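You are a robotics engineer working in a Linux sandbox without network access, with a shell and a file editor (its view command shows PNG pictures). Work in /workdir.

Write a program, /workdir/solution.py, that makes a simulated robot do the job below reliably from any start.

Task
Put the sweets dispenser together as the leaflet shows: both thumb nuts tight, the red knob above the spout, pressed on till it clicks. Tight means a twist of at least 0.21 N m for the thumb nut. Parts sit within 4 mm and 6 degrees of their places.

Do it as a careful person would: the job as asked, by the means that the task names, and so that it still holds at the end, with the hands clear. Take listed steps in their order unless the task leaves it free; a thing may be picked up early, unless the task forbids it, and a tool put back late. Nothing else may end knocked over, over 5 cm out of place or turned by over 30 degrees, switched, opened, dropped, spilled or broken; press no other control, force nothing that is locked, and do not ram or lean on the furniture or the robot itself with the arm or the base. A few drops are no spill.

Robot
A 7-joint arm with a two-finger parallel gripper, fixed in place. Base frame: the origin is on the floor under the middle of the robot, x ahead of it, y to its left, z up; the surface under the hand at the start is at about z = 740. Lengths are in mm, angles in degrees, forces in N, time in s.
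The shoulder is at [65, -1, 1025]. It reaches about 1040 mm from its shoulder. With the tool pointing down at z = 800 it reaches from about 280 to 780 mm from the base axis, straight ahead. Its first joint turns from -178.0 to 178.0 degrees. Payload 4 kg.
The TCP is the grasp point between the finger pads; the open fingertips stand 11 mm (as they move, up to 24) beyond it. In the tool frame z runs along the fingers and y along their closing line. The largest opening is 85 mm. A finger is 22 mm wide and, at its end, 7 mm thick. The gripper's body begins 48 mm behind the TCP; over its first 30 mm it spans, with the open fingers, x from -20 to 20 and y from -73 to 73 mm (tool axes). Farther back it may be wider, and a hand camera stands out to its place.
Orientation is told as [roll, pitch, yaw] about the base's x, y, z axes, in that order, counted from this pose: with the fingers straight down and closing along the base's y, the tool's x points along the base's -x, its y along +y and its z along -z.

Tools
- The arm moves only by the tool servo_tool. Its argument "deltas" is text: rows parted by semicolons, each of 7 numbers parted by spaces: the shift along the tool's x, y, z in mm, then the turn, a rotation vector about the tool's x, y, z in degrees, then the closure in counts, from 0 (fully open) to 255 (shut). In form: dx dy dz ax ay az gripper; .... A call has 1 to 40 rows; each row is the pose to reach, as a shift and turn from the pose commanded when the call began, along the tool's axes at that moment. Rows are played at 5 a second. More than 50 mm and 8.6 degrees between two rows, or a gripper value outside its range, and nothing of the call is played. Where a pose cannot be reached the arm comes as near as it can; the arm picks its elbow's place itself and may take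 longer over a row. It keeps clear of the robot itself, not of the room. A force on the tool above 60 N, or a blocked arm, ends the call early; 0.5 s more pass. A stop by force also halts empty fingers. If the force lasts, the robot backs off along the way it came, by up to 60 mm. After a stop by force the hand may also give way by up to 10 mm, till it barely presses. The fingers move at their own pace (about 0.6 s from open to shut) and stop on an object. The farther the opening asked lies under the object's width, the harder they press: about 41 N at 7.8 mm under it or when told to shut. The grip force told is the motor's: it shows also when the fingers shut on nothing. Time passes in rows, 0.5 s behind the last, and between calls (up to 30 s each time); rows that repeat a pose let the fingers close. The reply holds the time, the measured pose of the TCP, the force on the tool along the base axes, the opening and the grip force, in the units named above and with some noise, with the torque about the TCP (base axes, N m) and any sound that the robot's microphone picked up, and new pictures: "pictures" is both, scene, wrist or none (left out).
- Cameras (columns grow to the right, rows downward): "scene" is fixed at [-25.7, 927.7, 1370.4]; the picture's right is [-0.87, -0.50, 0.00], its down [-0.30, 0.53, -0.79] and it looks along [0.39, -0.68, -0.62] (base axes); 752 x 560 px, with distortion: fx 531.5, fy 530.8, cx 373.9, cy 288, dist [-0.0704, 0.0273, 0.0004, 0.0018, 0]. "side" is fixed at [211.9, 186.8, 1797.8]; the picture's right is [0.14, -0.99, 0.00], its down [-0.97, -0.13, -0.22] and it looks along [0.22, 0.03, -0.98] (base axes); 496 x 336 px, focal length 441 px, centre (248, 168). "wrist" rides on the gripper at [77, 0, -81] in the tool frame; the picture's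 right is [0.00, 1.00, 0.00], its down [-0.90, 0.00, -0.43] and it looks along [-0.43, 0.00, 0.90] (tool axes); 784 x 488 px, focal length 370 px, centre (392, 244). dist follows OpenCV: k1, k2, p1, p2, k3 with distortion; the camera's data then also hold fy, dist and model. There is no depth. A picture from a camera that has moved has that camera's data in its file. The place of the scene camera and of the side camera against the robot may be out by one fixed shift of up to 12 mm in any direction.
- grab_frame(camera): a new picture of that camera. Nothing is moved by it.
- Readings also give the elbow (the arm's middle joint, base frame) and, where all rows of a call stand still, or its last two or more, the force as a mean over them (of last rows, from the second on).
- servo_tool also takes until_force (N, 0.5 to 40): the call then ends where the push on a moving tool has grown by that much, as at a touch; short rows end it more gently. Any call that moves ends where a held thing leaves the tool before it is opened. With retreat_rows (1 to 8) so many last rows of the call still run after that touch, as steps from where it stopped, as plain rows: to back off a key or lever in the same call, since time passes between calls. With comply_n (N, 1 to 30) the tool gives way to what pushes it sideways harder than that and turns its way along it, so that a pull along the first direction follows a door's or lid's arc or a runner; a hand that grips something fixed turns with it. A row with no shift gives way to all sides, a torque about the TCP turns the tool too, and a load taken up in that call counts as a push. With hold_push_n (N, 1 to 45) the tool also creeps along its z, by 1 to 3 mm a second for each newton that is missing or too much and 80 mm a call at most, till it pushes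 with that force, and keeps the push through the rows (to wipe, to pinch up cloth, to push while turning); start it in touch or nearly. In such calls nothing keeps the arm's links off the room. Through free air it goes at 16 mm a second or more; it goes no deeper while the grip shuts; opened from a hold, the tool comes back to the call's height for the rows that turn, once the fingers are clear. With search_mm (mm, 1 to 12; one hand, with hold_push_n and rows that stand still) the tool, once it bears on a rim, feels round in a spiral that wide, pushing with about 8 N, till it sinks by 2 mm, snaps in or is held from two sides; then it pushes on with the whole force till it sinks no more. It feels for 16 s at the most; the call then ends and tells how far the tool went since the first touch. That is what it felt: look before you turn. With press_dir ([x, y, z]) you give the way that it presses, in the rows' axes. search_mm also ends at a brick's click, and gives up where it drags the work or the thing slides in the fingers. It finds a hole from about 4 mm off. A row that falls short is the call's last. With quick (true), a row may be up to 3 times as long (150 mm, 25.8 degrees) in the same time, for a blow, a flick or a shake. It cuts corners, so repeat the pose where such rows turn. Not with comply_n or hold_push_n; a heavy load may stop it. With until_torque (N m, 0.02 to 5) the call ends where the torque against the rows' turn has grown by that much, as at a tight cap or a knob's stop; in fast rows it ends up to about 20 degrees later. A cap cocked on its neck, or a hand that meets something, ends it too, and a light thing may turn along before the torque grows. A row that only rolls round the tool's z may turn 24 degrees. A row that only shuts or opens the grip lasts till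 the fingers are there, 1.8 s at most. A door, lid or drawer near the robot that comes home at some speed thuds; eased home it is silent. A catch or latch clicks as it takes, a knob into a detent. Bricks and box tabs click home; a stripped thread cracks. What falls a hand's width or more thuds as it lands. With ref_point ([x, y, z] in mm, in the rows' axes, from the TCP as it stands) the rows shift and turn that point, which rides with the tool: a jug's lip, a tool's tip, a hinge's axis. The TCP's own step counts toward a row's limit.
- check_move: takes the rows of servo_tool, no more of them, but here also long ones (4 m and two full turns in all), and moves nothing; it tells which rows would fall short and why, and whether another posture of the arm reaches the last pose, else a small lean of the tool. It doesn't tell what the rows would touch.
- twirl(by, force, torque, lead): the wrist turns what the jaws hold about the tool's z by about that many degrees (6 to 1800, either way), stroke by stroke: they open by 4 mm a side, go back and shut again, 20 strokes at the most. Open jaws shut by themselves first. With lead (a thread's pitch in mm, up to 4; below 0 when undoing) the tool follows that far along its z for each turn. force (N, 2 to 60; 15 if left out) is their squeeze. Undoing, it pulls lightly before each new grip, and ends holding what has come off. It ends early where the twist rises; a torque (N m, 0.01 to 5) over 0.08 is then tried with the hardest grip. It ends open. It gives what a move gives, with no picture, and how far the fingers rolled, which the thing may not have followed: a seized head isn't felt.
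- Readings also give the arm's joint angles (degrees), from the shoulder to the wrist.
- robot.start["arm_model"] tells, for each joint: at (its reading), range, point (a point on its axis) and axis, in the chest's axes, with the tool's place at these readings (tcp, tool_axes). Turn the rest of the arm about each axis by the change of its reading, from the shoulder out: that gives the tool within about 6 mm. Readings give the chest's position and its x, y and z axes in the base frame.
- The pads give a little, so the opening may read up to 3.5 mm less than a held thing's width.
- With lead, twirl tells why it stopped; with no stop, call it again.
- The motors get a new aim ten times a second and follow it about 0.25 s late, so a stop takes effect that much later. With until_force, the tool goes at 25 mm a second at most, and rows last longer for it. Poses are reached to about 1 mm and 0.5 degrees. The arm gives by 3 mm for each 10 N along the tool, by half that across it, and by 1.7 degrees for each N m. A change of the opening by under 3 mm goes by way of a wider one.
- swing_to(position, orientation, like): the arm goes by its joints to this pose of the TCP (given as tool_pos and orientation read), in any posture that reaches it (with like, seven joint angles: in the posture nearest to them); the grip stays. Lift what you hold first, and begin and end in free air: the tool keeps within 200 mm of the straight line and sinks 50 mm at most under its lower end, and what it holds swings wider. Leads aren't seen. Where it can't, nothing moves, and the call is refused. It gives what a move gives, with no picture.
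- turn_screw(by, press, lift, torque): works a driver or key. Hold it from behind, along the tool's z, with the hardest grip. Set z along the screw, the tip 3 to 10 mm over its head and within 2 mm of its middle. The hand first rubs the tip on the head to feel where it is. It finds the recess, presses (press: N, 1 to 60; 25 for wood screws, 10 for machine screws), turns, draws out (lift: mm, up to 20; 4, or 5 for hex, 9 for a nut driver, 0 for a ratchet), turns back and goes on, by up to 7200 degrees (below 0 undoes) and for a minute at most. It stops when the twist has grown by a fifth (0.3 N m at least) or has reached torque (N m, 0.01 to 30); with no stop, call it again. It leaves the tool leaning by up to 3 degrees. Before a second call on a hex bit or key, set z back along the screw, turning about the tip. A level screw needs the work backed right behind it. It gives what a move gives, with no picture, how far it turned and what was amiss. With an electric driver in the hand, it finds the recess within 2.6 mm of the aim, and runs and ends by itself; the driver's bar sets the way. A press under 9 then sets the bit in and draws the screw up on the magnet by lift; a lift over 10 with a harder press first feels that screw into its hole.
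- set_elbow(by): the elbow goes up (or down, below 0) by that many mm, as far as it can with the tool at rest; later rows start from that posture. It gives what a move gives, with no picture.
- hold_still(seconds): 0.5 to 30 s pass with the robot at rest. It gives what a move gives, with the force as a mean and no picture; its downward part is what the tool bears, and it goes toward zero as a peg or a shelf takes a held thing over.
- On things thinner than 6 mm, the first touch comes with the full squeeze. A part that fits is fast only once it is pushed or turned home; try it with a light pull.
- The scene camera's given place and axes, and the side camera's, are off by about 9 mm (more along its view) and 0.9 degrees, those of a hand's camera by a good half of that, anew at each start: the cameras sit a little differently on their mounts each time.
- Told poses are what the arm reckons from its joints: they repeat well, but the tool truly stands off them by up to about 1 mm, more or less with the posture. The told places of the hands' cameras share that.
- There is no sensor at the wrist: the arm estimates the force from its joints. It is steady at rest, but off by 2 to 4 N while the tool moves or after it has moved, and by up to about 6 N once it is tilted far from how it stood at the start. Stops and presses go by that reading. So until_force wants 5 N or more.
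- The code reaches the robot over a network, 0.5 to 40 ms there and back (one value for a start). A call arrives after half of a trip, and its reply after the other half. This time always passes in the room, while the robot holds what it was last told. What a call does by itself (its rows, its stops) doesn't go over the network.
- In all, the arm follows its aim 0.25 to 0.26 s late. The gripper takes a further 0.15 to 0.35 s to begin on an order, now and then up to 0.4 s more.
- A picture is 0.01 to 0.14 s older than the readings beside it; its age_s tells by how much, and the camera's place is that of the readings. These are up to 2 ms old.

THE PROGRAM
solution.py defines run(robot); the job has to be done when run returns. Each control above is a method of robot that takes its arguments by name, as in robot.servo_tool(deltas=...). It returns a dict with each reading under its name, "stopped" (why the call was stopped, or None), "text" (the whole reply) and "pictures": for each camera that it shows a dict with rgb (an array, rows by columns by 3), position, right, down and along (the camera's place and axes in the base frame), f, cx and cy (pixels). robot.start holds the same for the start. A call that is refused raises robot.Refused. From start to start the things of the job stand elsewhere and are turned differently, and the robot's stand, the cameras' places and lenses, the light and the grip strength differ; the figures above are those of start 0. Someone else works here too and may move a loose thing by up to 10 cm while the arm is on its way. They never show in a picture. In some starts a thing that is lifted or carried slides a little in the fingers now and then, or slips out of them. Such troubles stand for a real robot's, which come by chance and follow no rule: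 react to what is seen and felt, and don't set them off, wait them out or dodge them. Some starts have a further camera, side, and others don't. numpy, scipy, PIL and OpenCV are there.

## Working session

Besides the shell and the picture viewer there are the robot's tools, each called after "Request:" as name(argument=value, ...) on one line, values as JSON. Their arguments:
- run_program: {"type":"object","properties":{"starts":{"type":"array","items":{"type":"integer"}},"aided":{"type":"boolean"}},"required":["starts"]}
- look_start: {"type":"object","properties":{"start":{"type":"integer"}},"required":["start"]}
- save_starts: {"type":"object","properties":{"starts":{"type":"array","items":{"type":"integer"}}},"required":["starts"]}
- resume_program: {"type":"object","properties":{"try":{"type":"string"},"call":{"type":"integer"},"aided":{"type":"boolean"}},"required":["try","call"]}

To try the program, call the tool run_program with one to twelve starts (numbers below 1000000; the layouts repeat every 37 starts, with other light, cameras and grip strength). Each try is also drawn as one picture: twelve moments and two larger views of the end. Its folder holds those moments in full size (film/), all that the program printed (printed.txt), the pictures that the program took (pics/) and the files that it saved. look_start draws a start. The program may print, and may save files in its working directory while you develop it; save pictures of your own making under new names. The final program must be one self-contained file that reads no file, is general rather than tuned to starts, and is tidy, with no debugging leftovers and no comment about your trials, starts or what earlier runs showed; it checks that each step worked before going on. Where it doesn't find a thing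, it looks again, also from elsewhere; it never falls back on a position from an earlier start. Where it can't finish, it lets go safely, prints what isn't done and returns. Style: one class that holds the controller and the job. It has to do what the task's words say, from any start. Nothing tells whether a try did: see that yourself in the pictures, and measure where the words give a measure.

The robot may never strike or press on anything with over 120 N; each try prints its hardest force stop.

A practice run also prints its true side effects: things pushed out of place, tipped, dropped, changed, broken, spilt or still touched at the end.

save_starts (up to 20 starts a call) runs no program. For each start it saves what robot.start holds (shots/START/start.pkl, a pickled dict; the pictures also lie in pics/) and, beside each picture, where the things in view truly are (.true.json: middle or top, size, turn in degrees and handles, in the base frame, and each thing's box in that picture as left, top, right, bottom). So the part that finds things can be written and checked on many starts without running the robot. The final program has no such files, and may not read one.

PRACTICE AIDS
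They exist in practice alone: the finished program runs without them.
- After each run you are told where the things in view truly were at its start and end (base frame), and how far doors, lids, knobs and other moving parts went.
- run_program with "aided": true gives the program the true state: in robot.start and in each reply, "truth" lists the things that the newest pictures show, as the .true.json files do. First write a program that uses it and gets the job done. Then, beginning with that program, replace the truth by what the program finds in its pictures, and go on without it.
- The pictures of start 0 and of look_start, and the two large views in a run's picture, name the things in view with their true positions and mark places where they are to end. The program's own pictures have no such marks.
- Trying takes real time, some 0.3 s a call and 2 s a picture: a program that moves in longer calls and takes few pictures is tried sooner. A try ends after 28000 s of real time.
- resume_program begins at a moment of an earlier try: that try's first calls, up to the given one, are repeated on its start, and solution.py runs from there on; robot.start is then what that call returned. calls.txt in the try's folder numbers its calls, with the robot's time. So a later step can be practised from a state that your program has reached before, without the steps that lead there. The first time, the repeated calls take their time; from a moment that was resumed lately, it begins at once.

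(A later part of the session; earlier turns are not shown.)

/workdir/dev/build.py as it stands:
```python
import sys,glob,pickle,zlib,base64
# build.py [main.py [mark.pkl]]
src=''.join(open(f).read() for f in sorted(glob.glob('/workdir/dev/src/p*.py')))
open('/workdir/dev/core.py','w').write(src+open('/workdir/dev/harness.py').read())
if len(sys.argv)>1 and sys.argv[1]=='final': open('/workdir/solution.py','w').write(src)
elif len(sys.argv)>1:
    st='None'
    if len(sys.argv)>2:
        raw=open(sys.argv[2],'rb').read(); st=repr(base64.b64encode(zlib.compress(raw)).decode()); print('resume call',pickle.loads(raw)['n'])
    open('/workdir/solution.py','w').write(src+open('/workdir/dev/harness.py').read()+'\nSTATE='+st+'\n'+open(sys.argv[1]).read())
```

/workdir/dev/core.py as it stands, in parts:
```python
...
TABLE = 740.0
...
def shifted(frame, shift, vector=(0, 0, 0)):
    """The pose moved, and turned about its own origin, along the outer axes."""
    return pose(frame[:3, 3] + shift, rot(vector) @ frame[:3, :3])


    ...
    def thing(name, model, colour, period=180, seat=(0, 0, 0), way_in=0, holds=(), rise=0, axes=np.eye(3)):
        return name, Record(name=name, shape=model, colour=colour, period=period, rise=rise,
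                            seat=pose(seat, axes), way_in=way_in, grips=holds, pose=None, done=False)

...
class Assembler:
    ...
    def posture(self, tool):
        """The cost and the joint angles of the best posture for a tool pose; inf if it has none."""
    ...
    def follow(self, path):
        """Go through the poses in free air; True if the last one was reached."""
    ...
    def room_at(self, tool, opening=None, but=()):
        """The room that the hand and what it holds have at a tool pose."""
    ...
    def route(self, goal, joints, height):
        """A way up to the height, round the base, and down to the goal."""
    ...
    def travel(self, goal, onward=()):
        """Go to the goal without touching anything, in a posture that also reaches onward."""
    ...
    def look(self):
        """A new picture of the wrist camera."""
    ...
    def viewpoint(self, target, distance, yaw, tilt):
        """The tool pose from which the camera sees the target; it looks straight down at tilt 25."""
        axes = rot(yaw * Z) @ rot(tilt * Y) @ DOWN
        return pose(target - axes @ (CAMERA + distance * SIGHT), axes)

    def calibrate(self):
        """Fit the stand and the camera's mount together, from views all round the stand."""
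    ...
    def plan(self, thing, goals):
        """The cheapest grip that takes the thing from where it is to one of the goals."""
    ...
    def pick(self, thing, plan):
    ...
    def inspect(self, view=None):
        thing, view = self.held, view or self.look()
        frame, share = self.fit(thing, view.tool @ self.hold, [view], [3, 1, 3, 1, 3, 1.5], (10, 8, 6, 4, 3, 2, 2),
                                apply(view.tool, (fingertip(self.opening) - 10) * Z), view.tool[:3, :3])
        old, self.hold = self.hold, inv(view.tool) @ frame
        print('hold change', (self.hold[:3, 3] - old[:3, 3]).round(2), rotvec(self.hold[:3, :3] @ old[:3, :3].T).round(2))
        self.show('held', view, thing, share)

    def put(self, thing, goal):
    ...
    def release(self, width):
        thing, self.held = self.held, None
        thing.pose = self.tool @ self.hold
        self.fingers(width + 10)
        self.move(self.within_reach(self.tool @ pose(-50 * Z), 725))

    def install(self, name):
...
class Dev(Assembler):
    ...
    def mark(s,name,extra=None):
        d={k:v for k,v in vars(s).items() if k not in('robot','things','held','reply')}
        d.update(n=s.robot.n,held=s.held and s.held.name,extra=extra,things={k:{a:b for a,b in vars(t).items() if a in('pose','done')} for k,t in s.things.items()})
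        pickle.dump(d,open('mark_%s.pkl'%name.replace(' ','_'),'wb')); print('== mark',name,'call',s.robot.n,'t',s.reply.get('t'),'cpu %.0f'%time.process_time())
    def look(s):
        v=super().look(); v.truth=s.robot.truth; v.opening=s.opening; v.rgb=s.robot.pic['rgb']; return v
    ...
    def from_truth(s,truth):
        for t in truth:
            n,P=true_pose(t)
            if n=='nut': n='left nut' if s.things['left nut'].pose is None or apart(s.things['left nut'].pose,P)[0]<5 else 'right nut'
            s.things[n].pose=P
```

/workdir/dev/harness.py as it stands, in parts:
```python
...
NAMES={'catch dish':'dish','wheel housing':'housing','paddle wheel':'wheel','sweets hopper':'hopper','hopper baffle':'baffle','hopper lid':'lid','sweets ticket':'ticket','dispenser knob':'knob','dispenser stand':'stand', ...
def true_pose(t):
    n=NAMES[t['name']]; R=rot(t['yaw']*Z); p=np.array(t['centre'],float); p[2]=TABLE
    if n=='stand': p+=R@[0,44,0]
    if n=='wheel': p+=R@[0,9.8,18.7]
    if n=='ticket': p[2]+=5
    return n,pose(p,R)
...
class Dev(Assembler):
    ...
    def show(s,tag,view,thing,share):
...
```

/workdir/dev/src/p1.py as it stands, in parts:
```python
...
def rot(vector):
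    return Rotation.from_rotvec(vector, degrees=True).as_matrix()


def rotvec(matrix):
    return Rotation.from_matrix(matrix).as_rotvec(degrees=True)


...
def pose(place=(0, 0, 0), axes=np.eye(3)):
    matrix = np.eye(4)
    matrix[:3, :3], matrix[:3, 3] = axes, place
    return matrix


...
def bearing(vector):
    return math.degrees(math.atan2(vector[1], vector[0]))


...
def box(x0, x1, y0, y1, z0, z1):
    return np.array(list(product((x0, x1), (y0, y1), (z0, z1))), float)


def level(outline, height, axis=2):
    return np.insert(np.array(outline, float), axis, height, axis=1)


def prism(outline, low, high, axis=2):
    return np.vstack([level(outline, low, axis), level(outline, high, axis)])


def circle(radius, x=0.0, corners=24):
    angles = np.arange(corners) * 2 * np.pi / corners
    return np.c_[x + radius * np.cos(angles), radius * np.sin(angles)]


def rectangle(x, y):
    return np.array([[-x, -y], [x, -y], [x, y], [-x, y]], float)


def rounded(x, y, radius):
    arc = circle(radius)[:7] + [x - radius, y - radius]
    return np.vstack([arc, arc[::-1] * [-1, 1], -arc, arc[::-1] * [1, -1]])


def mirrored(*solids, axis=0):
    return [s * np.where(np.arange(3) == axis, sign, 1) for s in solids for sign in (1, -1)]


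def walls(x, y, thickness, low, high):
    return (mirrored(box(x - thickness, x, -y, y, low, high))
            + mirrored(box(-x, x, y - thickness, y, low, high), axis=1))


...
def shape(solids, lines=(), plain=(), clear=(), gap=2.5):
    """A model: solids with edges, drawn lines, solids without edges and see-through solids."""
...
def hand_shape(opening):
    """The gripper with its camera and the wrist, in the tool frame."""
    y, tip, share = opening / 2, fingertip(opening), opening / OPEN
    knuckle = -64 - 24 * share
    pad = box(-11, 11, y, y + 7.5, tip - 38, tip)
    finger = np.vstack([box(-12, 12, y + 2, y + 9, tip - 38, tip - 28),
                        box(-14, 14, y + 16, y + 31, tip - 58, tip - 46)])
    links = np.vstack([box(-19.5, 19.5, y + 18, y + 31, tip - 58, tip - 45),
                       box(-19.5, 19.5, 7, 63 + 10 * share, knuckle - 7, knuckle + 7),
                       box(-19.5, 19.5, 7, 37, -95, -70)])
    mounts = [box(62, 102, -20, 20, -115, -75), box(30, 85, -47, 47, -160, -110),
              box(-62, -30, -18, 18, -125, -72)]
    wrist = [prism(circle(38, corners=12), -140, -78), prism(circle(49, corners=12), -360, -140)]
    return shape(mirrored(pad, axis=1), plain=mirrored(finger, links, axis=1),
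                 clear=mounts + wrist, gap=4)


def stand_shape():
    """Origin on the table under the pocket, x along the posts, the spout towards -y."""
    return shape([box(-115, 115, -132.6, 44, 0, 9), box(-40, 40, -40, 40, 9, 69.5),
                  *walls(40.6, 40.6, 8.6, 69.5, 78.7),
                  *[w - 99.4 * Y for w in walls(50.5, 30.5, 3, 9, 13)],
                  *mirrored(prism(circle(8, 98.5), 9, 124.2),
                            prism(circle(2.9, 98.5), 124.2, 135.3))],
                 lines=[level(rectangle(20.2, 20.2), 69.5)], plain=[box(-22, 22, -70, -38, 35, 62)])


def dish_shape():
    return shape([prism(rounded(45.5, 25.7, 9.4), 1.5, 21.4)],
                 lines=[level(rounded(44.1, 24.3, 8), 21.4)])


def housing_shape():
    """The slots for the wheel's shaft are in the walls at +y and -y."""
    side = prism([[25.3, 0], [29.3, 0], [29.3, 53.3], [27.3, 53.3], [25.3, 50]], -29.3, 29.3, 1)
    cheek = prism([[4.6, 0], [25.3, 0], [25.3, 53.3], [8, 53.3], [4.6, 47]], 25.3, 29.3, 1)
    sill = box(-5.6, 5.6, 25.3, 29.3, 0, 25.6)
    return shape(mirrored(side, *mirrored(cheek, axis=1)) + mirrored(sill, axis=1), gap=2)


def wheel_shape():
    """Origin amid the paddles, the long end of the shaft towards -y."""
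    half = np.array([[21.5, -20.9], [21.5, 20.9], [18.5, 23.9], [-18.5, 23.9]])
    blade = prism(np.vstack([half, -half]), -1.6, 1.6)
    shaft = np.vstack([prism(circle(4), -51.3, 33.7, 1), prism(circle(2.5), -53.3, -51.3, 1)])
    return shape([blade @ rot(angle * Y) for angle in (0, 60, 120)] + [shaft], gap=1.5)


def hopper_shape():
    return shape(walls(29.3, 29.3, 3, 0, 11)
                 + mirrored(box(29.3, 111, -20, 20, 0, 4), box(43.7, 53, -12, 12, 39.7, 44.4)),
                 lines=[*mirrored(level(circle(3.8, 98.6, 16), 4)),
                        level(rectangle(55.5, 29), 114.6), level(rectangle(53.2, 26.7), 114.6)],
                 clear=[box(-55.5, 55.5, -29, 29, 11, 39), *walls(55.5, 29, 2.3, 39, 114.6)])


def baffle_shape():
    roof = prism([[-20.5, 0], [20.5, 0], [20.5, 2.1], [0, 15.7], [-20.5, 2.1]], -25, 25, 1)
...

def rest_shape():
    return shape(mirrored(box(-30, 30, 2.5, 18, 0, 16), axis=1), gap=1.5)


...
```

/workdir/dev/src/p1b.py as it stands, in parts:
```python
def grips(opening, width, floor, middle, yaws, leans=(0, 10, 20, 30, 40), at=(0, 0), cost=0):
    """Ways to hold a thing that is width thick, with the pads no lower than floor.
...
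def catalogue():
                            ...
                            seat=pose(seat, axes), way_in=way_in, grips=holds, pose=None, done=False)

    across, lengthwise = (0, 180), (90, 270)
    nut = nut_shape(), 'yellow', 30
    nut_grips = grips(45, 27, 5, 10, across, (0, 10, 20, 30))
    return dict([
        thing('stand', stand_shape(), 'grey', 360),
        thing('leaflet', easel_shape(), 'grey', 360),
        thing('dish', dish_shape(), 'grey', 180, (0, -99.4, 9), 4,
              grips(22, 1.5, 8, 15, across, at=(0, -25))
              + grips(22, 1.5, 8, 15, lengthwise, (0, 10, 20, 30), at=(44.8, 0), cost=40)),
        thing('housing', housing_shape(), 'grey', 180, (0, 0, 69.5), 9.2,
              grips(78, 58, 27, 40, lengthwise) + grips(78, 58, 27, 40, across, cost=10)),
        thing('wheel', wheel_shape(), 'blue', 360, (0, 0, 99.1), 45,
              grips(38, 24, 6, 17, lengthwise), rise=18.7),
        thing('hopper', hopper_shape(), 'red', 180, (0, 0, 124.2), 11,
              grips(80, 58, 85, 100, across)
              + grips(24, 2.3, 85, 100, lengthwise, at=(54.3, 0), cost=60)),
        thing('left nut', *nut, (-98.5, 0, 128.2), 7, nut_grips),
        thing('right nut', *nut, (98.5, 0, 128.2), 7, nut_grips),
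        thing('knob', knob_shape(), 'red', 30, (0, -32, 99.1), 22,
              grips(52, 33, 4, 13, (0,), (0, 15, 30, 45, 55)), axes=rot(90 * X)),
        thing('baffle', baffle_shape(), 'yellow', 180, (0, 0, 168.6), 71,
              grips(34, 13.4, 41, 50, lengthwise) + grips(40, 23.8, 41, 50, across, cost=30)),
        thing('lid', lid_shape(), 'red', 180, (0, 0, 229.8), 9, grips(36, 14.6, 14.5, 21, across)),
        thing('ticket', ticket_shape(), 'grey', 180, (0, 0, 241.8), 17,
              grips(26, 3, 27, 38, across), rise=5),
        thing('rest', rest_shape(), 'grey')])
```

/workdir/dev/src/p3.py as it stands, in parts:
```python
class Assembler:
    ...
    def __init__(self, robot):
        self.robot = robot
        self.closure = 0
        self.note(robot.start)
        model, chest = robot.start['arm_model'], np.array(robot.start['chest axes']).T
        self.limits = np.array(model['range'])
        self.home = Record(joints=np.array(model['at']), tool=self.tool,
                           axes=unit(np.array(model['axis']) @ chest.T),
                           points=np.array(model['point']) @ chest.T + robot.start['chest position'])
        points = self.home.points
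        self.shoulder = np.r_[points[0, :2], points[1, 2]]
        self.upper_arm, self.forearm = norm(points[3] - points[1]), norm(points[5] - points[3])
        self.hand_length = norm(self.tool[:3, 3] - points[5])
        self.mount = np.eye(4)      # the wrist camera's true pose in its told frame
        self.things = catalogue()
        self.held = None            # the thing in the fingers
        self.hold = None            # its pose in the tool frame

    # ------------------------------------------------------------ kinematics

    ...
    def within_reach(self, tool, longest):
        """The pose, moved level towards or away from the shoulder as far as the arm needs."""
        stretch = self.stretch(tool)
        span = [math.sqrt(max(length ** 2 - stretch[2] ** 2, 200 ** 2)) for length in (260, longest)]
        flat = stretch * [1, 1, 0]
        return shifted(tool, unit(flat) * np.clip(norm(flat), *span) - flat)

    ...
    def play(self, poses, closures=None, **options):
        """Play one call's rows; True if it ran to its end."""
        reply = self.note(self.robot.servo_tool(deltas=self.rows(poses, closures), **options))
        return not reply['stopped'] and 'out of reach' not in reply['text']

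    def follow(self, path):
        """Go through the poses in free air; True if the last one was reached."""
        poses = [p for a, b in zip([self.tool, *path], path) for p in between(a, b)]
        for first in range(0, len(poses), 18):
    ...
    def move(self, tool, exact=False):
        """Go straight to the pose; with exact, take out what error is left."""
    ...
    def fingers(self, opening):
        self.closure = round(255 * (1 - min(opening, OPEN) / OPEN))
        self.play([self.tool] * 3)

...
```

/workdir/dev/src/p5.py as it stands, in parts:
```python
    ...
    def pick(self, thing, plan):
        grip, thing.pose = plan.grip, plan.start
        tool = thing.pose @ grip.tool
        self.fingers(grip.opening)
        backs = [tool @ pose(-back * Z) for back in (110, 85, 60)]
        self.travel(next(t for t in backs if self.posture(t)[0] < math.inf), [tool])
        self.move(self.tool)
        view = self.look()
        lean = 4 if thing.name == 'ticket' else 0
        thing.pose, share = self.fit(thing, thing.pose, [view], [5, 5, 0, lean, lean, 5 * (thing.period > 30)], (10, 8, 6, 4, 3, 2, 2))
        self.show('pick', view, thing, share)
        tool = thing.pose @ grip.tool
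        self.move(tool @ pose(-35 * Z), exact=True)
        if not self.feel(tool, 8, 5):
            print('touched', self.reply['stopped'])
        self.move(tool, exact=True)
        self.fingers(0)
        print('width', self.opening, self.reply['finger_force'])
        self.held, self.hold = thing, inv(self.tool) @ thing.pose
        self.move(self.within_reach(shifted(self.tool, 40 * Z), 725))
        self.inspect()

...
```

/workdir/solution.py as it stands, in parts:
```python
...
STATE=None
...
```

```bash
cd /workdir; python3 - <<'EOF'
import re
p='dev/src/p1.py'; s=open(p).read()
a=s.index('def stand_shape'); b=s.index('def rest_shape')
s=s[:a]+'''def stand_shape():
    """Origin on the table under the pocket, x along the posts, the spout towards -y."""
    return shape([box(-40, 40, -40, 40, 10.2, 70), *walls(40, 40, 8.5, 70, 78.9),
                  *[w - 98 * Y for w in walls(49.9, 30.4, 3.3, 10.2, 15.7)],
                  *mirrored(prism(circle(7.9, 97), 10.2, 123.3),
                            prism(circle(2.9, 97), 123.3, 134.2))],
                 lines=[level(rectangle(20, 20), 70), level(rectangle(113.2, 86.8) - [0, 43.8], 10.2)],
                 plain=[box(-115, 115, -132.5, 44.5, 0, 10.2), box(-22, 22, -71, -38, 38, 60)])


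def dish_shape():
    return shape([prism(rounded(44.7, 25.2, 9.2), 2.7, 21.2)],
                 lines=[level(rounded(43.5, 24, 8), 21.2)], plain=[box(-40, 40, -21, 21, 0, 3)])


def housing_shape():
    """The slots for the wheel's shaft are in the walls at +y and -y."""
    side = prism([[25, 0], [29, 0], [29, 53], [27, 53], [25, 49.8]], -29, 29, 1)
    cheek = prism([[4.5, 0], [25, 0], [25, 53], [7.8, 53], [4.5, 46.7]], 25, 29, 1)
    sill = box(-5.5, 5.5, 25, 29, 0, 25.5)
    return shape(mirrored(side, *mirrored(cheek, axis=1)) + mirrored(sill, axis=1), gap=2)


def wheel_shape():
    """Origin amid the paddles, the long end of the shaft towards -y."""
    half = np.array([[21, -20.5], [21, 20.5], [18, 23.5], [-18, 23.5]])
    blade = prism(np.vstack([half, -half]), -1.55, 1.55)
    shaft = np.vstack([prism(circle(4), -50.2, 33, 1), prism(circle(2.5), -52.2, -50.2, 1)])
    return shape([blade @ rot(angle * Y) for angle in (0, 60, 120)] + [shaft], gap=1.5)


def hopper_shape():
    return shape(walls(29, 29, 3, 0, 12)
                 + mirrored(box(29, 109.9, -20, 20, 0, 4.8), box(43, 52, -12, 12, 40, 45)),
                 lines=[*mirrored(level(circle(3.75, 97, 16), 4.8)),
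                        level(rectangle(54.8, 28.7), 114), level(rectangle(52.5, 26.4), 114)],
                 clear=[box(-55, 55, -29, 29, 12, 39), *walls(55, 29, 2.5, 39, 114.6)])


def baffle_shape():
    roof = prism([[-20, 0], [20, 0], [20, 2.6], [0, 16], [-20, 2.6]], -24.5, 24.5, 1)
    return shape([roof, box(-50.5, 50.5, -5, 5, 0, 6), prism(circle(3.7), 5, 39.5),
                  box(-6.6, 6.6, -11.6, 11.6, 38.5, 59.7)], gap=2)


def lid_shape():
    return shape([box(-56.7, 56.7, -30.6, 30.6, 9, 11.7), *walls(41, 7.2, 3.5, 11.7, 27.9)],
                 plain=[box(-51, 51, -25, 25, 0, 9)], gap=2)


def nut_shape():
    return shape([prism(circle(13), 3.3, 14.8)], lines=[level(circle(3.1, corners=12), 14.8)],
                 plain=[prism(circle(10, corners=12), 0, 3.3)])


def knob_shape():
    """The bore opens at z = 0."""
    return shape([prism(circle(16.4), 0.2, 23.4)])


def ticket_shape():
    return shape([box(-35, 35, -1.55, 1.55, 0, 50)], gap=1.5)


'''+s[b:]
s=s.replace("""    finger = np.vstack([box(-12, 12, y + 2, y + 9, tip - 38, tip - 28),
                        box(-14, 14, y + 16, y + 31, tip - 58, tip - 46)])
""","""    back = box(-8, 8, y + 7, y + 14.5, tip - 38, tip - 4)
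    finger = np.vstack([box(-12, 12, y + 6, y + 16, tip - 40, tip - 32),
                        box(-14, 14, y + 16, y + 31, tip - 58, tip - 46)])
""").replace("plain=mirrored(finger, links, axis=1)","plain=mirrored(back, finger, links, axis=1)")
open(p,'w').write(s)
p='dev/src/p1b.py'; s=open(p).read()
for a,b in (("(0, -99.4, 9), 4","(0, -98, 10.2), 6"),("at=(0, -25))","at=(0, -24.6))"),("at=(44.8, 0)","at=(44.1, 0)"),("(0, 0, 69.5), 9.2","(0, 0, 70), 9"),("(0, 0, 99.1), 45","(0, 0, 99.5), 45"),
 ("grips(38, 24, 6, 17, lengthwise), rise=18.7","grips(30, 8, -8, 0, lengthwise, at=(0, -42.5)), rise=18.8"),("(0, 0, 124.2), 11","(0, 0, 123.3), 12"),("at=(54.3, 0)","at=(53.7, 0)"),("98.5, 0, 128.2","97, 0, 128.1"),("(0, -32, 99.1)","(0, -32, 99.5)"),("168.6","168.3"),("229.8","228.8"),("241.8","240.8")):
    assert a in s,a; s=s.replace(a,b)
open(p,'w').write(s)
EOF
cat > dev/m1.py <<'EOF'
def run(robot):
    a=Dev(robot,STATE)
    a.from_truth(robot.start['truth'])
    st=a.things['stand']
    a.things['leaflet'].pose=pose([628,546,740],rot(-44*Z))
    print('cal',a.calibrate(),a.mount[:3,3],rotvec(a.mount[:3,:3]),st.pose[:3,3],rotvec(st.pose[:3,:3]))
    for n in ('dish','housing','wheel','hopper'):
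        if n=='hopper': a.travel(a.viewpoint(a.things[n].pose[:3,3],450,bearing(a.things[n].pose[:3,3])+180,25)); a.from_truth([t for t in a.look().truth if t['name']=='sweets hopper'])
        a.mark('before '+n); a.install(n)
    a.mark('before nuts')
EOF
python3 dev/build.py dev/m1.py
```

```text
(no output)
```

Request:
run_program(starts=[0], aided=true)

```text
start 0: the program crashed; ended at 148 s after 110 calls; force stops 0; side effects: none; picture: runs/014_start0/film.png
truly, at the start (base frame, mm): catch dish middle [351.0, 174.0, 751.0], turned -8.0 degrees; wheel housing middle [431.0, 518.0, 766.0], turned -65.0 degrees; paddle wheel middle [170.0, 634.0, 759.0], turned -57.0 degrees; sweets hopper middle [219.0, 467.0, 797.0], turned -133.0 degrees; hopper baffle middle [614.0, 132.0, 770.0], turned -2.0 degrees; hopper lid middle [558.0, 267.0, 754.0], turned -140.0 degrees; sweets ticket middle [657.0, 18.0, 770.0], turned -52.0 degrees; thumb nut middle [208.0, 301.0, 747.0], turned 92.0 degrees; thumb nut middle [536.0, 23.0, 747.0], turned 78.0 degrees; dispenser knob middle [750.0, 296.0, 752.0], turned -120.0 degrees; dispenser stand middle [393.0, 351.0, 808.0], turned -45.0 degrees
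truly, at the end (base frame, mm): catch dish middle [354.0, 312.0, 761.0], turned 135.0 degrees; wheel housing middle [424.0, 382.0, 836.0], turned -45.0 degrees; paddle wheel middle [383.0, 511.0, 759.0], turned 69.0 degrees; sweets hopper middle [218.0, 466.0, 797.0], turned -133.0 degrees; hopper baffle middle [614.0, 132.0, 770.0], turned -2.0 degrees; hopper lid middle [558.0, 267.0, 754.0], turned -140.0 degrees; sweets ticket middle [657.0, 18.0, 770.0], turned -52.0 degrees; thumb nut middle [208.0, 301.0, 747.0], turned 92.0 degrees; thumb nut middle [536.0, 23.0, 747.0], turned 78.0 degrees; dispenser knob middle [750.0, 296.0, 752.0], turned -120.0 degrees; dispenser stand middle [393.0, 351.0, 808.0], turned -45.0 degrees; leaflet middle [629.0, 547.0, 873.0], turned -44.0 degrees
0.91 err [-2.3 -1.4 -0.4] yaw -0.0 tilt 0
width 2.8 35.6
hold change [0.64 0.25 0.18] [-0.73  0.98 -1.03]
  v002 held dish share 0.82 err [-2.  -1.7 -0.1] yaw 1.0 tilt 0
hold change [ 0.36 -0.92  1.03] [-0.61 -0.32  1.04]
  v003 held dish share 0.68 err [-0.7 -0.8 -1.8] yaw -0.4 tilt 1
stand [0.57 0.36 0.33] [ 0.    0.   -0.15] 0.7647058823529411
== mark hover dish call 55 t 77.7 cpu 3
seat [ 0.45  0.32 -1.68] None [0.4, -1.9, 5.3]
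== mark before housing call 58 t 83.5 cpu 3
housing plan 1.591806500308715 [ 0.  0. 90.]
  v004 pick housing share 0.79 err [-1.6 -1.4  0.5] yaw -0.3 tilt 0
width 58.0 40.9
hold change [0.38 0.29 0.03] [ 0.02 -0.11 -0.02]
  v005 held housing share 0.81 err [-1.1 -1.2  0.1] yaw -0.3 tilt 0
hold change [ 0.13 -0.23  0.31] [-0.04  0.11 -0.02]
  v006 held housing share 0.84 err [-1.1 -1.5 -0.6] yaw 0.3 tilt 0
stand [0.13 0.29 0.2 ] [ 0.    0.   -0.01] 0.8307086614173228
== mark hover housing call 88 t 118.9 cpu 4
seat [ 0.06  0.14 -0.36] stopped in row 12: the force on the tool changed by as much as was asked; the commanded pose now lies on the row's line, as far along as the tool got [0.3, -1.1, 1.8]
== mark before wheel call 91 t 124.5 cpu 4
wheel plan 38.171211596992705 [ -0.  -0. -90.]
  v007 pick wheel share 0.96 err [ 0.3 -1.2 -0.3] yaw -0.0 tilt 90
width 8.0 40.4
hold change [ 0.31 -0.32  0.48] [-0.13 -0.1   0.29]
  v008 held wheel share 0.93 err [-0.  -0.9 -0.7] yaw -0.3 tilt 90
   [110 servo_tool stopped: stopped in row 16: the held thing left the tool; the commanded pose is now the measured one]
   [110 heard: thud]
Traceback (most recent call last):
  File "solution.py", line 898, in run
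    a.mark('before '+n); a.install(n)
                         ~~~~~~~~~^^^
  File "solution.py", line 814, in install
    self.put(thing, plan.goal)
    ~~~~~~~~^^^^^^^^^^^^^^^^^^
  File "solution.py", line 789, in put
    self.travel(shifted(over, -15 * way) @ inv(self.hold), [goal @ inv(self.hold)])
    ~~~~~~~~~~~^^^^^^^^^^^^^^^^^^^^^^^^^^^^^^^^^^^^^^^^^^^^^^^^^^^^^^^^^^^^^^^^^^^^
  File "solution.py", line 614, in travel
    raise RuntimeError('the move was stopped: %s' % self.reply['stopped'])
RuntimeError: the move was stopped: stopped in row 16: the held thing left the tool; the commanded pose is now the measured one
```

```bash
cd /workdir; d=$(ls -d runs/* | tail -1); cut -c1-150 $d/printed.txt | head -24
```

```text
   [1 check: row 24, 25, 26, 27, 28, 29, 30, 31, 32, 33 (row 24: joint 6, 7 at its end (1 is at the shoulder); short by 3.0 mm and 66.0 degrees; anoth
   [3 swing]
cal 0.8789008414101608 [-2.72190882 -3.06088145 -9.36007049] [-0.71541442  0.03584395 -0.11762997] [422.17226988 380.73198345 739.72330642] [-3.465380
== mark before dish call 23 t 31.8 cpu 2
dish plan 37.58975237500658 [0. 0. 0.]
   [25 check: row 25, 26 (row 25: joint 6, 7 at its end (1 is at the shoulder); short by 2.0 mm and 63.0 degrees; another posture of the arm reaches t
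   [27 swing]
  v001 pick dish share 0.91 err [-2.3 -1.4 -0.4] yaw -0.0 tilt 0
width 2.8 35.6
hold change [0.64 0.25 0.18] [-0.73  0.98 -1.03]
  v002 held dish share 0.82 err [-2.  -1.7 -0.1] yaw 1.0 tilt 0
hold change [ 0.36 -0.92  1.03] [-0.61 -0.32  1.04]
  v003 held dish share 0.68 err [-0.7 -0.8 -1.8] yaw -0.4 tilt 1
stand [0.57 0.36 0.33] [ 0.    0.   -0.15] 0.7647058823529411
== mark hover dish call 55 t 77.7 cpu 3
seat [ 0.45  0.32 -1.68] None [0.4, -1.9, 5.3]
== mark before housing call 58 t 83.5 cpu 3
housing plan 1.591806500308715 [ 0.  0. 90.]
  v004 pick housing share 0.79 err [-1.6 -1.4  0.5] yaw -0.3 tilt 0
width 58.0 40.9
hold change [0.38 0.29 0.03] [ 0.02 -0.11 -0.02]
  v005 held housing share 0.81 err [-1.1 -1.2  0.1] yaw -0.3 tilt 0
hold change [ 0.13 -0.23  0.31] [-0.04  0.11 -0.02]
  v006 held housing share 0.84 err [-1.1 -1.5 -0.6] yaw 0.3 tilt 0
```

View /workdir/runs/014_start0/film.png

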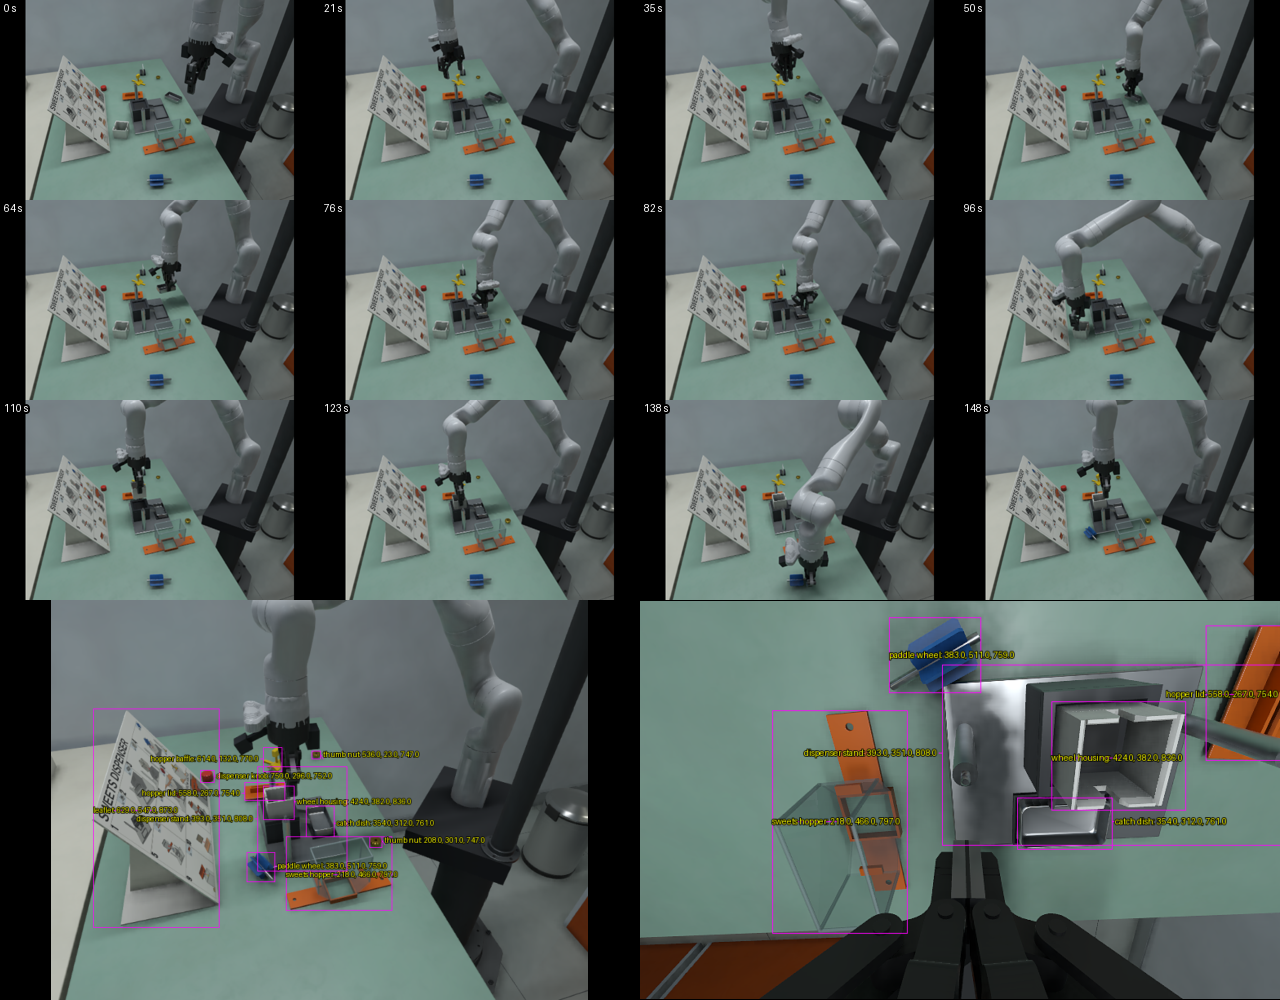

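```bash
cd /workdir; ls runs/014_start0 runs/014_start0/film; tail -12 runs/014_start0/calls.txt
```

```text
runs/014_start0:
calls.txt
film
film.png
mark_before_dish.pkl
mark_before_housing.pkl
mark_before_wheel.pkl
mark_hover_dish.pkl
mark_hover_housing.pkl
pics
printed.txt
solution.py
v001_pick_dish.jpg
v001_pick_dish.pkl
v002_held_dish.jpg
v002_held_dish.pkl
v003_held_dish.jpg
v003_held_dish.pkl
v004_pick_housing.jpg
v004_pick_housing.pkl
v005_held_housing.jpg
v005_held_housing.pkl
v006_held_housing.jpg
v006_held_housing.pkl
v007_pick_wheel.jpg
v007_pick_wheel.pkl
v008_held_wheel.jpg
v008_held_wheel.pkl

runs/014_start0/film:
00_0s.png
01_21s.png
02_35s.png
03_50s.png
04_64s.png
05_76s.png
06_82s.png
07_96s.png
08_110s.png
09_123s.png
10_138s.png
11_148s.png
99 134.8 s servo_tool
100 135.7 s servo_tool
101 137.8 s servo_tool
102 138.8 s servo_tool
103 139.7 s servo_tool
104 140.7 s servo_tool
105 141.6 s servo_tool
106 143.1 s servo_tool
107 144.2 s servo_tool
108 144.2 s grab_frame
109 144.5 s check_move
110 148.1 s servo_tool
```

```bash
cd /workdir; cat > dev/m3.py <<'EOF'
def run(robot):
    a=Dev(robot,STATE)
    for n in ('wheel','hopper'):
        if n=='hopper': a.travel(a.viewpoint(a.things[n].pose[:3,3],450,bearing(a.things[n].pose[:3,3])+180,25)); a.from_truth([t for t in a.look().truth if t['name']=='sweets hopper'])
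        a.mark('before '+n); a.install(n)
    a.mark('before nuts')
EOF
sed -i 's/grips(30, 8, -8, 0/grips(30, 8, -15, 0/' dev/src/p1b.py
python3 dev/build.py dev/m3.py runs/014_start0/mark_before_wheel.pkl
```

```text
resume call 91
```

Request:
resume_program(try="014_start0", call=91, aided=true)

```text
start 0: the program crashed; ended at 150 s after 20 calls; force stops 0; side effects: none; picture: runs/015_start0/film.png
truly, at the start (base frame, mm): catch dish middle [351.0, 174.0, 751.0], turned -8.0 degrees; wheel housing middle [431.0, 518.0, 766.0], turned -65.0 degrees; paddle wheel middle [170.0, 634.0, 759.0], turned -57.0 degrees; sweets hopper middle [219.0, 467.0, 797.0], turned -133.0 degrees; hopper baffle middle [614.0, 132.0, 770.0], turned -2.0 degrees; hopper lid middle [558.0, 267.0, 754.0], turned -140.0 degrees; sweets ticket middle [657.0, 18.0, 770.0], turned -52.0 degrees; thumb nut middle [208.0, 301.0, 747.0], turned 92.0 degrees; thumb nut middle [536.0, 23.0, 747.0], turned 78.0 degrees; dispenser knob middle [750.0, 296.0, 752.0], turned -120.0 degrees; dispenser stand middle [393.0, 351.0, 808.0], turned -45.0 degrees
truly, at the end (base frame, mm): catch dish middle [354.0, 312.0, 761.0], turned 135.0 degrees; wheel housing middle [424.0, 382.0, 836.0], turned -45.0 degrees; paddle wheel middle [414.0, 680.0, 759.0], turned -36.0 degrees; sweets hopper middle [219.0, 467.0, 797.0], turned -133.0 degrees; hopper baffle middle [614.0, 132.0, 770.0], turned -2.0 degrees; hopper lid middle [558.0, 267.0, 754.0], turned -140.0 degrees; sweets ticket middle [657.0, 18.0, 770.0], turned -52.0 degrees; thumb nut middle [208.0, 301.0, 747.0], turned 92.0 degrees; thumb nut middle [536.0, 23.0, 747.0], turned 78.0 degrees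; dispenser knob middle [750.0, 296.0, 752.0], turned -120.0 degrees; dispenser stand middle [393.0, 351.0, 808.0], turned -45.0 degrees; leaflet middle [628.0, 546.0, 873.0], turned -44.0 degrees
== mark before wheel call 91 t 124.5 cpu 1
wheel plan 45.57188142246633 [ -0.  -0. -90.]
  v007 pick wheel share 0.95 err [ 0.5 -1.5 -0.3] yaw 0.1 tilt 90
width 7.6 40.5
hold change [ 0.07 -0.79 -0.34] [-0.05 -0.22  0.12]
  v008 held wheel share 0.91 err [-0.1 -1.3 -0.3] yaw 0.0 tilt 90
   [111 servo_tool stopped: stopped in row 16: the held thing left the tool; the commanded pose is now the measured one]
   [111 heard: thud]
Traceback (most recent call last):
  File "solution.py", line 894, in run
    a.mark('before '+n); a.install(n)
                         ~~~~~~~~~^^^
  File "solution.py", line 814, in install
    self.put(thing, plan.goal)
    ~~~~~~~~^^^^^^^^^^^^^^^^^^
  File "solution.py", line 789, in put
    self.travel(shifted(over, -15 * way) @ inv(self.hold), [goal @ inv(self.hold)])
    ~~~~~~~~~~~^^^^^^^^^^^^^^^^^^^^^^^^^^^^^^^^^^^^^^^^^^^^^^^^^^^^^^^^^^^^^^^^^^^^
  File "solution.py", line 614, in travel
    raise RuntimeError('the move was stopped: %s' % self.reply['stopped'])
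RuntimeError: the move was stopped: stopped in row 16: the held thing left the tool; the commanded pose is now the measured one
```

```bash
cd /workdir; cat > dev/m4.py <<'EOF'
def run(robot):
    a=Dev(robot,STATE)
    th=a.things['wheel']; seat=a.things['stand'].pose@th.seat; plan=a.plan(th,[seat]); a.pick(th,plan)
    goal=shifted(seat,74*Z)@inv(a.hold)
    path=next(p for p in (a.route(goal,a.posture(goal)[1],h) for h in np.arange(800,1300,30)) if a.clear(p,30))
    for i,p in enumerate(path): print(i,(p@a.hold)[:3,3].round(),round(a.room_at(p)))
    for i in range(0,len(path),3):
        ok=a.follow(path[i:i+3]); print(i,a.reply['t'],a.opening,a.reply['force'],a.reply['finger_force']); a.inspect()
        if not ok: break
EOF
python3 dev/build.py dev/m4.py runs/014_start0/mark_before_wheel.pkl
```

```text
resume call 91
```

Request:
resume_program(try="014_start0", call=91, aided=true)

```text
start 0: the program ran to its end; ended at 156 s after 32 calls; force stops 0; side effects: w disp wheel is still touched; picture: runs/016_start0/film.png
truly, at the start (base frame, mm): catch dish middle [351.0, 174.0, 751.0], turned -8.0 degrees; wheel housing middle [431.0, 518.0, 766.0], turned -65.0 degrees; paddle wheel middle [170.0, 634.0, 759.0], turned -57.0 degrees; sweets hopper middle [219.0, 467.0, 797.0], turned -133.0 degrees; hopper baffle middle [614.0, 132.0, 770.0], turned -2.0 degrees; hopper lid middle [558.0, 267.0, 754.0], turned -140.0 degrees; sweets ticket middle [657.0, 18.0, 770.0], turned -52.0 degrees; thumb nut middle [208.0, 301.0, 747.0], turned 92.0 degrees; thumb nut middle [536.0, 23.0, 747.0], turned 78.0 degrees; dispenser knob middle [750.0, 296.0, 752.0], turned -120.0 degrees; dispenser stand middle [393.0, 351.0, 808.0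], turned -45.0 degrees
truly, at the end (base frame, mm): catch dish middle [354.0, 312.0, 761.0], turned 135.0 degrees; wheel housing middle [424.0, 382.0, 836.0], turned -45.0 degrees; paddle wheel middle [417.0, 375.0, 913.0], turned -45.0 degrees; sweets hopper middle [219.0, 467.0, 797.0], turned -133.0 degrees; hopper baffle middle [614.0, 132.0, 770.0], turned -2.0 degrees; hopper lid middle [558.0, 267.0, 754.0], turned -140.0 degrees; sweets ticket middle [657.0, 18.0, 770.0], turned -52.0 degrees; thumb nut middle [208.0, 301.0, 747.0], turned 92.0 degrees; thumb nut middle [536.0, 23.0, 747.0], turned 78.0 degrees; dispenser knob middle [750.0, 296.0, 752.0], turned -120.0 degrees; dispenser stand middle [393.0, 351.0, 808.0], turned -45.0 degrees; leaflet middle [628.0, 546.0, 873.0], turned -44.0 degrees
  v007 pick wheel share 0.96 err [ 0.4 -1.5 -0.3] yaw 0.1 tilt 90
width 7.6 40.8
hold change [-0.01  0.1  -0.48] [-0.08 -0.13 -0.07]
  v008 held wheel share 0.89 err [ 0.1 -0.9 -0.4] yaw 0.0 tilt 90
0 [177. 637. 828.] 61
1 [177. 637. 856.] 65
2 [177. 637. 885.] 78
3 [177. 637. 913.] 78
4 [177. 637. 941.] 78
5 [203. 624. 941.] 74
6 [227. 609. 941.] 68
7 [250. 594. 941.] 68
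8 [272. 578. 941.] 59
9 [293. 560. 941.] 61
10 [312. 543. 941.] 60
11 [330. 524. 941.] 56
12 [347. 505. 941.] 48
13 [363. 485. 941.] 46
14 [378. 465. 941.] 35
15 [391. 444. 941.] 48
16 [403. 423. 941.] 48
17 [413. 402. 941.] 44
18 [422. 381. 941.] 44
19 [422. 381. 913.] 27
0 147.1 7.6 [0.9, -0.1, -0.7] 40.7
hold change [-0.    0.1   0.22] [-0.04  0.06  0.16]
  v009 held wheel share 0.92 err [ 0.3 -0.7  0.2] yaw -0.0 tilt 90
3 148.5 7.6 [0.7, 2.1, 0.4] 40.6
hold change [ 0.17  0.13 -0.2 ] [-0.03 -0.09  0.06]
  v010 held wheel share 0.92 err [ 0.3 -0.7 -0.2] yaw -0.2 tilt 90
6 149.9 7.6 [1.5, -0.1, -0.2] 40.6
hold change [-0.31 -0.44  0.32] [0.08 0.04 0.  ]
  v011 held wheel share 0.90 err [-0.2 -1.2  0.1] yaw 0.2 tilt 90
9 151.4 7.6 [-0.3, 0.7, 0.8] 40.9
hold change [ 0.09  0.31 -0.2 ] [-0.02  0.03  0.02]
  v012 held wheel share 0.88 err [ 0.1 -1.4  0.3] yaw -0.4 tilt 90
12 153.0 7.6 [0.2, 0.1, 0.8] 40.9
hold change [-0.1   0.03 -0.15] [-0.03  0.03  0.05]
  v013 held wheel share 0.84 err [-0.7 -0.7  0. ] yaw -0.6 tilt 90
15 154.5 7.6 [-0.2, 0.4, -0.2] 40.8
hold change [ 0.34 -0.05  0.27] [-0.11 -0.03 -0.04]
  v014 held wheel share 0.88 err [-0.3 -0.2 -0.4] yaw -0.3 tilt 90
18 155.7 7.6 [0.9, 1.5, -0.5] 40.7
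hold change [-0.06 -0.29 -0.02] [ 0.12 -0.03 -0.03]
  v015 held wheel share 0.86 err [-0.5 -0.5  0.2] yaw -0.2 tilt 90
```

```bash
cd /workdir; d=$(ls -d runs/* | tail -1); cut -c1-150 $d/printed.txt | head -32 | tr '\n' ';'
```

```text
  v007 pick wheel share 0.96 err [ 0.4 -1.5 -0.3] yaw 0.1 tilt 90;width 7.6 40.8;hold change [-0.01  0.1  -0.48] [-0.08 -0.13 -0.07];  v008 held wheel share 0.89 err [ 0.1 -0.9 -0.4] yaw 0.0 tilt 90;0 [177. 637. 828.] 61;1 [177. 637. 856.] 65;2 [177. 637. 885.] 78;3 [177. 637. 913.] 78;4 [177. 637. 941.] 78;5 [203. 624. 941.] 74;6 [227. 609. 941.] 68;7 [250. 594. 941.] 68;8 [272. 578. 941.] 59;9 [293. 560. 941.] 61;10 [312. 543. 941.] 60;11 [330. 524. 941.] 56;12 [347. 505. 941.] 48;13 [363. 485. 941.] 46;14 [378. 465. 941.] 35;15 [391. 444. 941.] 48;16 [403. 423. 941.] 48;17 [413. 402. 941.] 44;18 [422. 381. 941.] 44;19 [422. 381. 913.] 27;0 147.1 7.6 [0.9, -0.1, -0.7] 40.7;hold change [-0.    0.1   0.22] [-0.04  0.06  0.16];  v009 held wheel share 0.92 err [ 0.3 -0.7  0.2] yaw -0.0 tilt 90;3 148.5 7.6 [0.7, 2.1, 0.4] 40.6;hold change [ 0.17  0.13 -0.2 ] [-0.03 -0.09  0.06];  v010 held wheel share 0.92 err [ 0.3 -0.7 -0.2] yaw -0.2 tilt 90;6 149.9 7.6 [1.5, -0.1, -0.2] 40.6;hold change [-0.31 -0.44  0.32] [0.08 0.04 0.  ];
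```

```bash
cd /workdir
cat > dev/m4.py <<'EOF'
def run(robot):
    a=Dev(robot,STATE)
    th=a.things['wheel']; seat=a.things['stand'].pose@th.seat; plan=a.plan(th,[seat]); a.pick(th,plan)
    goal=shifted(seat,74*Z)@inv(a.hold)
    path=next(p for p in (a.route(goal,a.posture(goal)[1],h) for h in np.arange(800,1300,30)) if a.clear(p,30))
    a.follow(path[:10]); a.follow(path[10:]); a.put(th,seat); a.release(8)
    for n in ('hopper',):
        if n=='hopper': a.travel(a.viewpoint(a.things[n].pose[:3,3],450,bearing(a.things[n].pose[:3,3])+180,25)); a.from_truth([t for t in a.look().truth if t['name']=='sweets hopper'])
        a.mark('before '+n); a.install(n)
    a.mark('before nuts')
EOF
python3 dev/build.py dev/m4.py runs/014_start0/mark_before_wheel.pkl
```

```text
resume call 91
```

Request:
resume_program(try="014_start0", call=91, aided=true)

```text
start 0: the program ran to its end; ended at 211 s after 69 calls; force stops 0; side effects: none; picture: runs/017_start0/film.png
truly, at the start (base frame, mm): catch dish middle [351.0, 174.0, 751.0], turned -8.0 degrees; wheel housing middle [431.0, 518.0, 766.0], turned -65.0 degrees; paddle wheel middle [170.0, 634.0, 759.0], turned -57.0 degrees; sweets hopper middle [219.0, 467.0, 797.0], turned -133.0 degrees; hopper baffle middle [614.0, 132.0, 770.0], turned -2.0 degrees; hopper lid middle [558.0, 267.0, 754.0], turned -140.0 degrees; sweets ticket middle [657.0, 18.0, 770.0], turned -52.0 degrees; thumb nut middle [208.0, 301.0, 747.0], turned 92.0 degrees; thumb nut middle [536.0, 23.0, 747.0], turned 78.0 degrees; dispenser knob middle [750.0, 296.0, 752.0], turned -120.0 degrees; dispenser stand middle [393.0, 351.0, 808.0], turned -45.0 degrees
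truly, at the end (base frame, mm): catch dish middle [354.0, 312.0, 761.0], turned 135.0 degrees; wheel housing middle [424.0, 382.0, 836.0], turned -45.0 degrees; paddle wheel middle [167.0, 631.0, 759.0], turned -58.0 degrees; sweets hopper middle [213.0, 467.0, 797.0], turned -133.0 degrees; hopper baffle middle [614.0, 132.0, 770.0], turned -2.0 degrees; hopper lid middle [558.0, 267.0, 754.0], turned -140.0 degrees; sweets ticket middle [657.0, 18.0, 770.0], turned -52.0 degrees; thumb nut middle [208.0, 301.0, 747.0], turned 92.0 degrees; thumb nut middle [536.0, 23.0, 747.0], turned 78.0 degrees; dispenser knob middle [750.0, 296.0, 752.0], turned -120.0 degrees; dispenser stand middle [393.0, 351.0, 808.0], turned -45.0 degrees; leaflet middle [628.0, 546.0, 873.0], turned -44.0 degrees
  v007 pick wheel share 0.96 err [ 0.3 -1.6 -0.3] yaw 0.0 tilt 90
width 7.6 41.2
hold change [-0.41  0.97 -2.34] [-0.24 -1.93  0.76]
  v008 held wheel share 0.10
   [110 servo_tool stopped: stopped in row 2: the held thing left the tool; the commanded pose is now the measured one]
hold change [ 0.29 -0.35  1.3 ] [-0.51  0.03 -0.19]
  v009 held wheel share 0.29
stand [0.34 0.25 0.07] [ 0.    0.   -0.04] 0.9399759903961584
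== mark hover wheel call 122 t 159.0 cpu 2
seat [-0.4  -0.06 -3.74] None [1.5, 0.3, 0.9]
== mark before hopper call 128 t 172.1 cpu 2
hopper plan 5.6961003081567005 [  0.   0. 180.]
  v010 pick hopper share 0.96 err [-0.9 -1.4  0.3] yaw -0.4 tilt 0
width 58.0 40.9
   [144 servo_tool stopped: stopped in row 2: the held thing left the tool; the commanded pose is now the measured one]
hold change [ 0.22 -0.81  5.33] [1.71 1.26 0.29]
  v011 held hopper share 0.27
hold change [ 5.02 -0.04 -3.31] [ 0.61  1.5  -0.55]
  v012 held hopper share 0.25
stand [-0.16  0.14 -0.2 ] [ 0.    0.   -0.02] 0.9020833333333333
== mark hover hopper call 157 t 205.2 cpu 2
seat [-0.6  0.3 -3.8] None [0.5, -0.4, 2.4]
== mark before nuts call 160 t 211.2 cpu 2
```

```bash
cd /workdir; python3 - <<'EOF'
p='dev/src/p3.py'; s=open(p).read()
s=s.replace("""**options))
        return not reply""","""**options))
        if self.held and ('left the tool' in reply['text'] or self.opening < self.least):
            thing, self.held = self.held, None
            thing.pose = self.tool @ self.hold
            raise LookupError('the %s slipped out of the fingers' % thing.name)
        return not reply""")
s=s.replace("""        self.hold = None            # its pose in the tool frame
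""","""        self.hold = None            # its pose in the tool frame
        self.least = 0.0            # the opening under which the fingers are empty
""")
open(p,'w').write(s)
p='dev/src/p5.py'; s=open(p).read()
s=s.replace("""        self.held, self.hold = thing, inv(self.tool) @ thing.pose
""","""        self.least = max(0.7, grip.width - 5)
        if not self.least < self.opening < grip.width + 5:
            raise LookupError('missed')
        self.held, self.hold = thing, inv(self.tool) @ thing.pose
""").replace("""        self.show('pick', view, thing, share)
""","""        self.show('pick', view, thing, share)
        if share < .55:
            raise LookupError('not there')
""")
open(p,'w').write(s)
EOF
cat >> dev/harness.py <<'EOF'
    def refind(s,thing):
        s.fingers(80); s.move(s.within_reach(shifted(s.tool,60*Z),720))
        p=thing.pose[:3,3]*[1,1,0]+TABLE*Z; old=thing.pose; thing.pose=None
        s.travel(s.within_reach(s.viewpoint(p,480,bearing(p)+180,25),710))
        T=[t for t in s.look().truth if NAMES[t['name']] in thing.name]
        t=min(T,key=lambda t:norm(np.array(t['centre'])[:2]-p[:2])+3*abs(t['centre'][2]-750)); print('  refound',t)
        thing.pose=true_pose(t)[1]
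    def retry(s,name,job):
        for k in range(4):
            try: return job()
            except LookupError as e:
                print('  !!',e,'t',s.reply['t']); s.refind(s.things[name])
        raise RuntimeError('gave up')
EOF
cat > dev/m4.py <<'EOF'
def run(robot):
    a=Dev(robot,STATE)
    for n in ('wheel','hopper'):
        a.mark('before '+n); a.retry(n,lambda:a.install(n))
    a.mark('before nuts')
EOF
python3 dev/build.py dev/m4.py runs/014_start0/mark_before_wheel.pkl
```

```text
resume call 91
```

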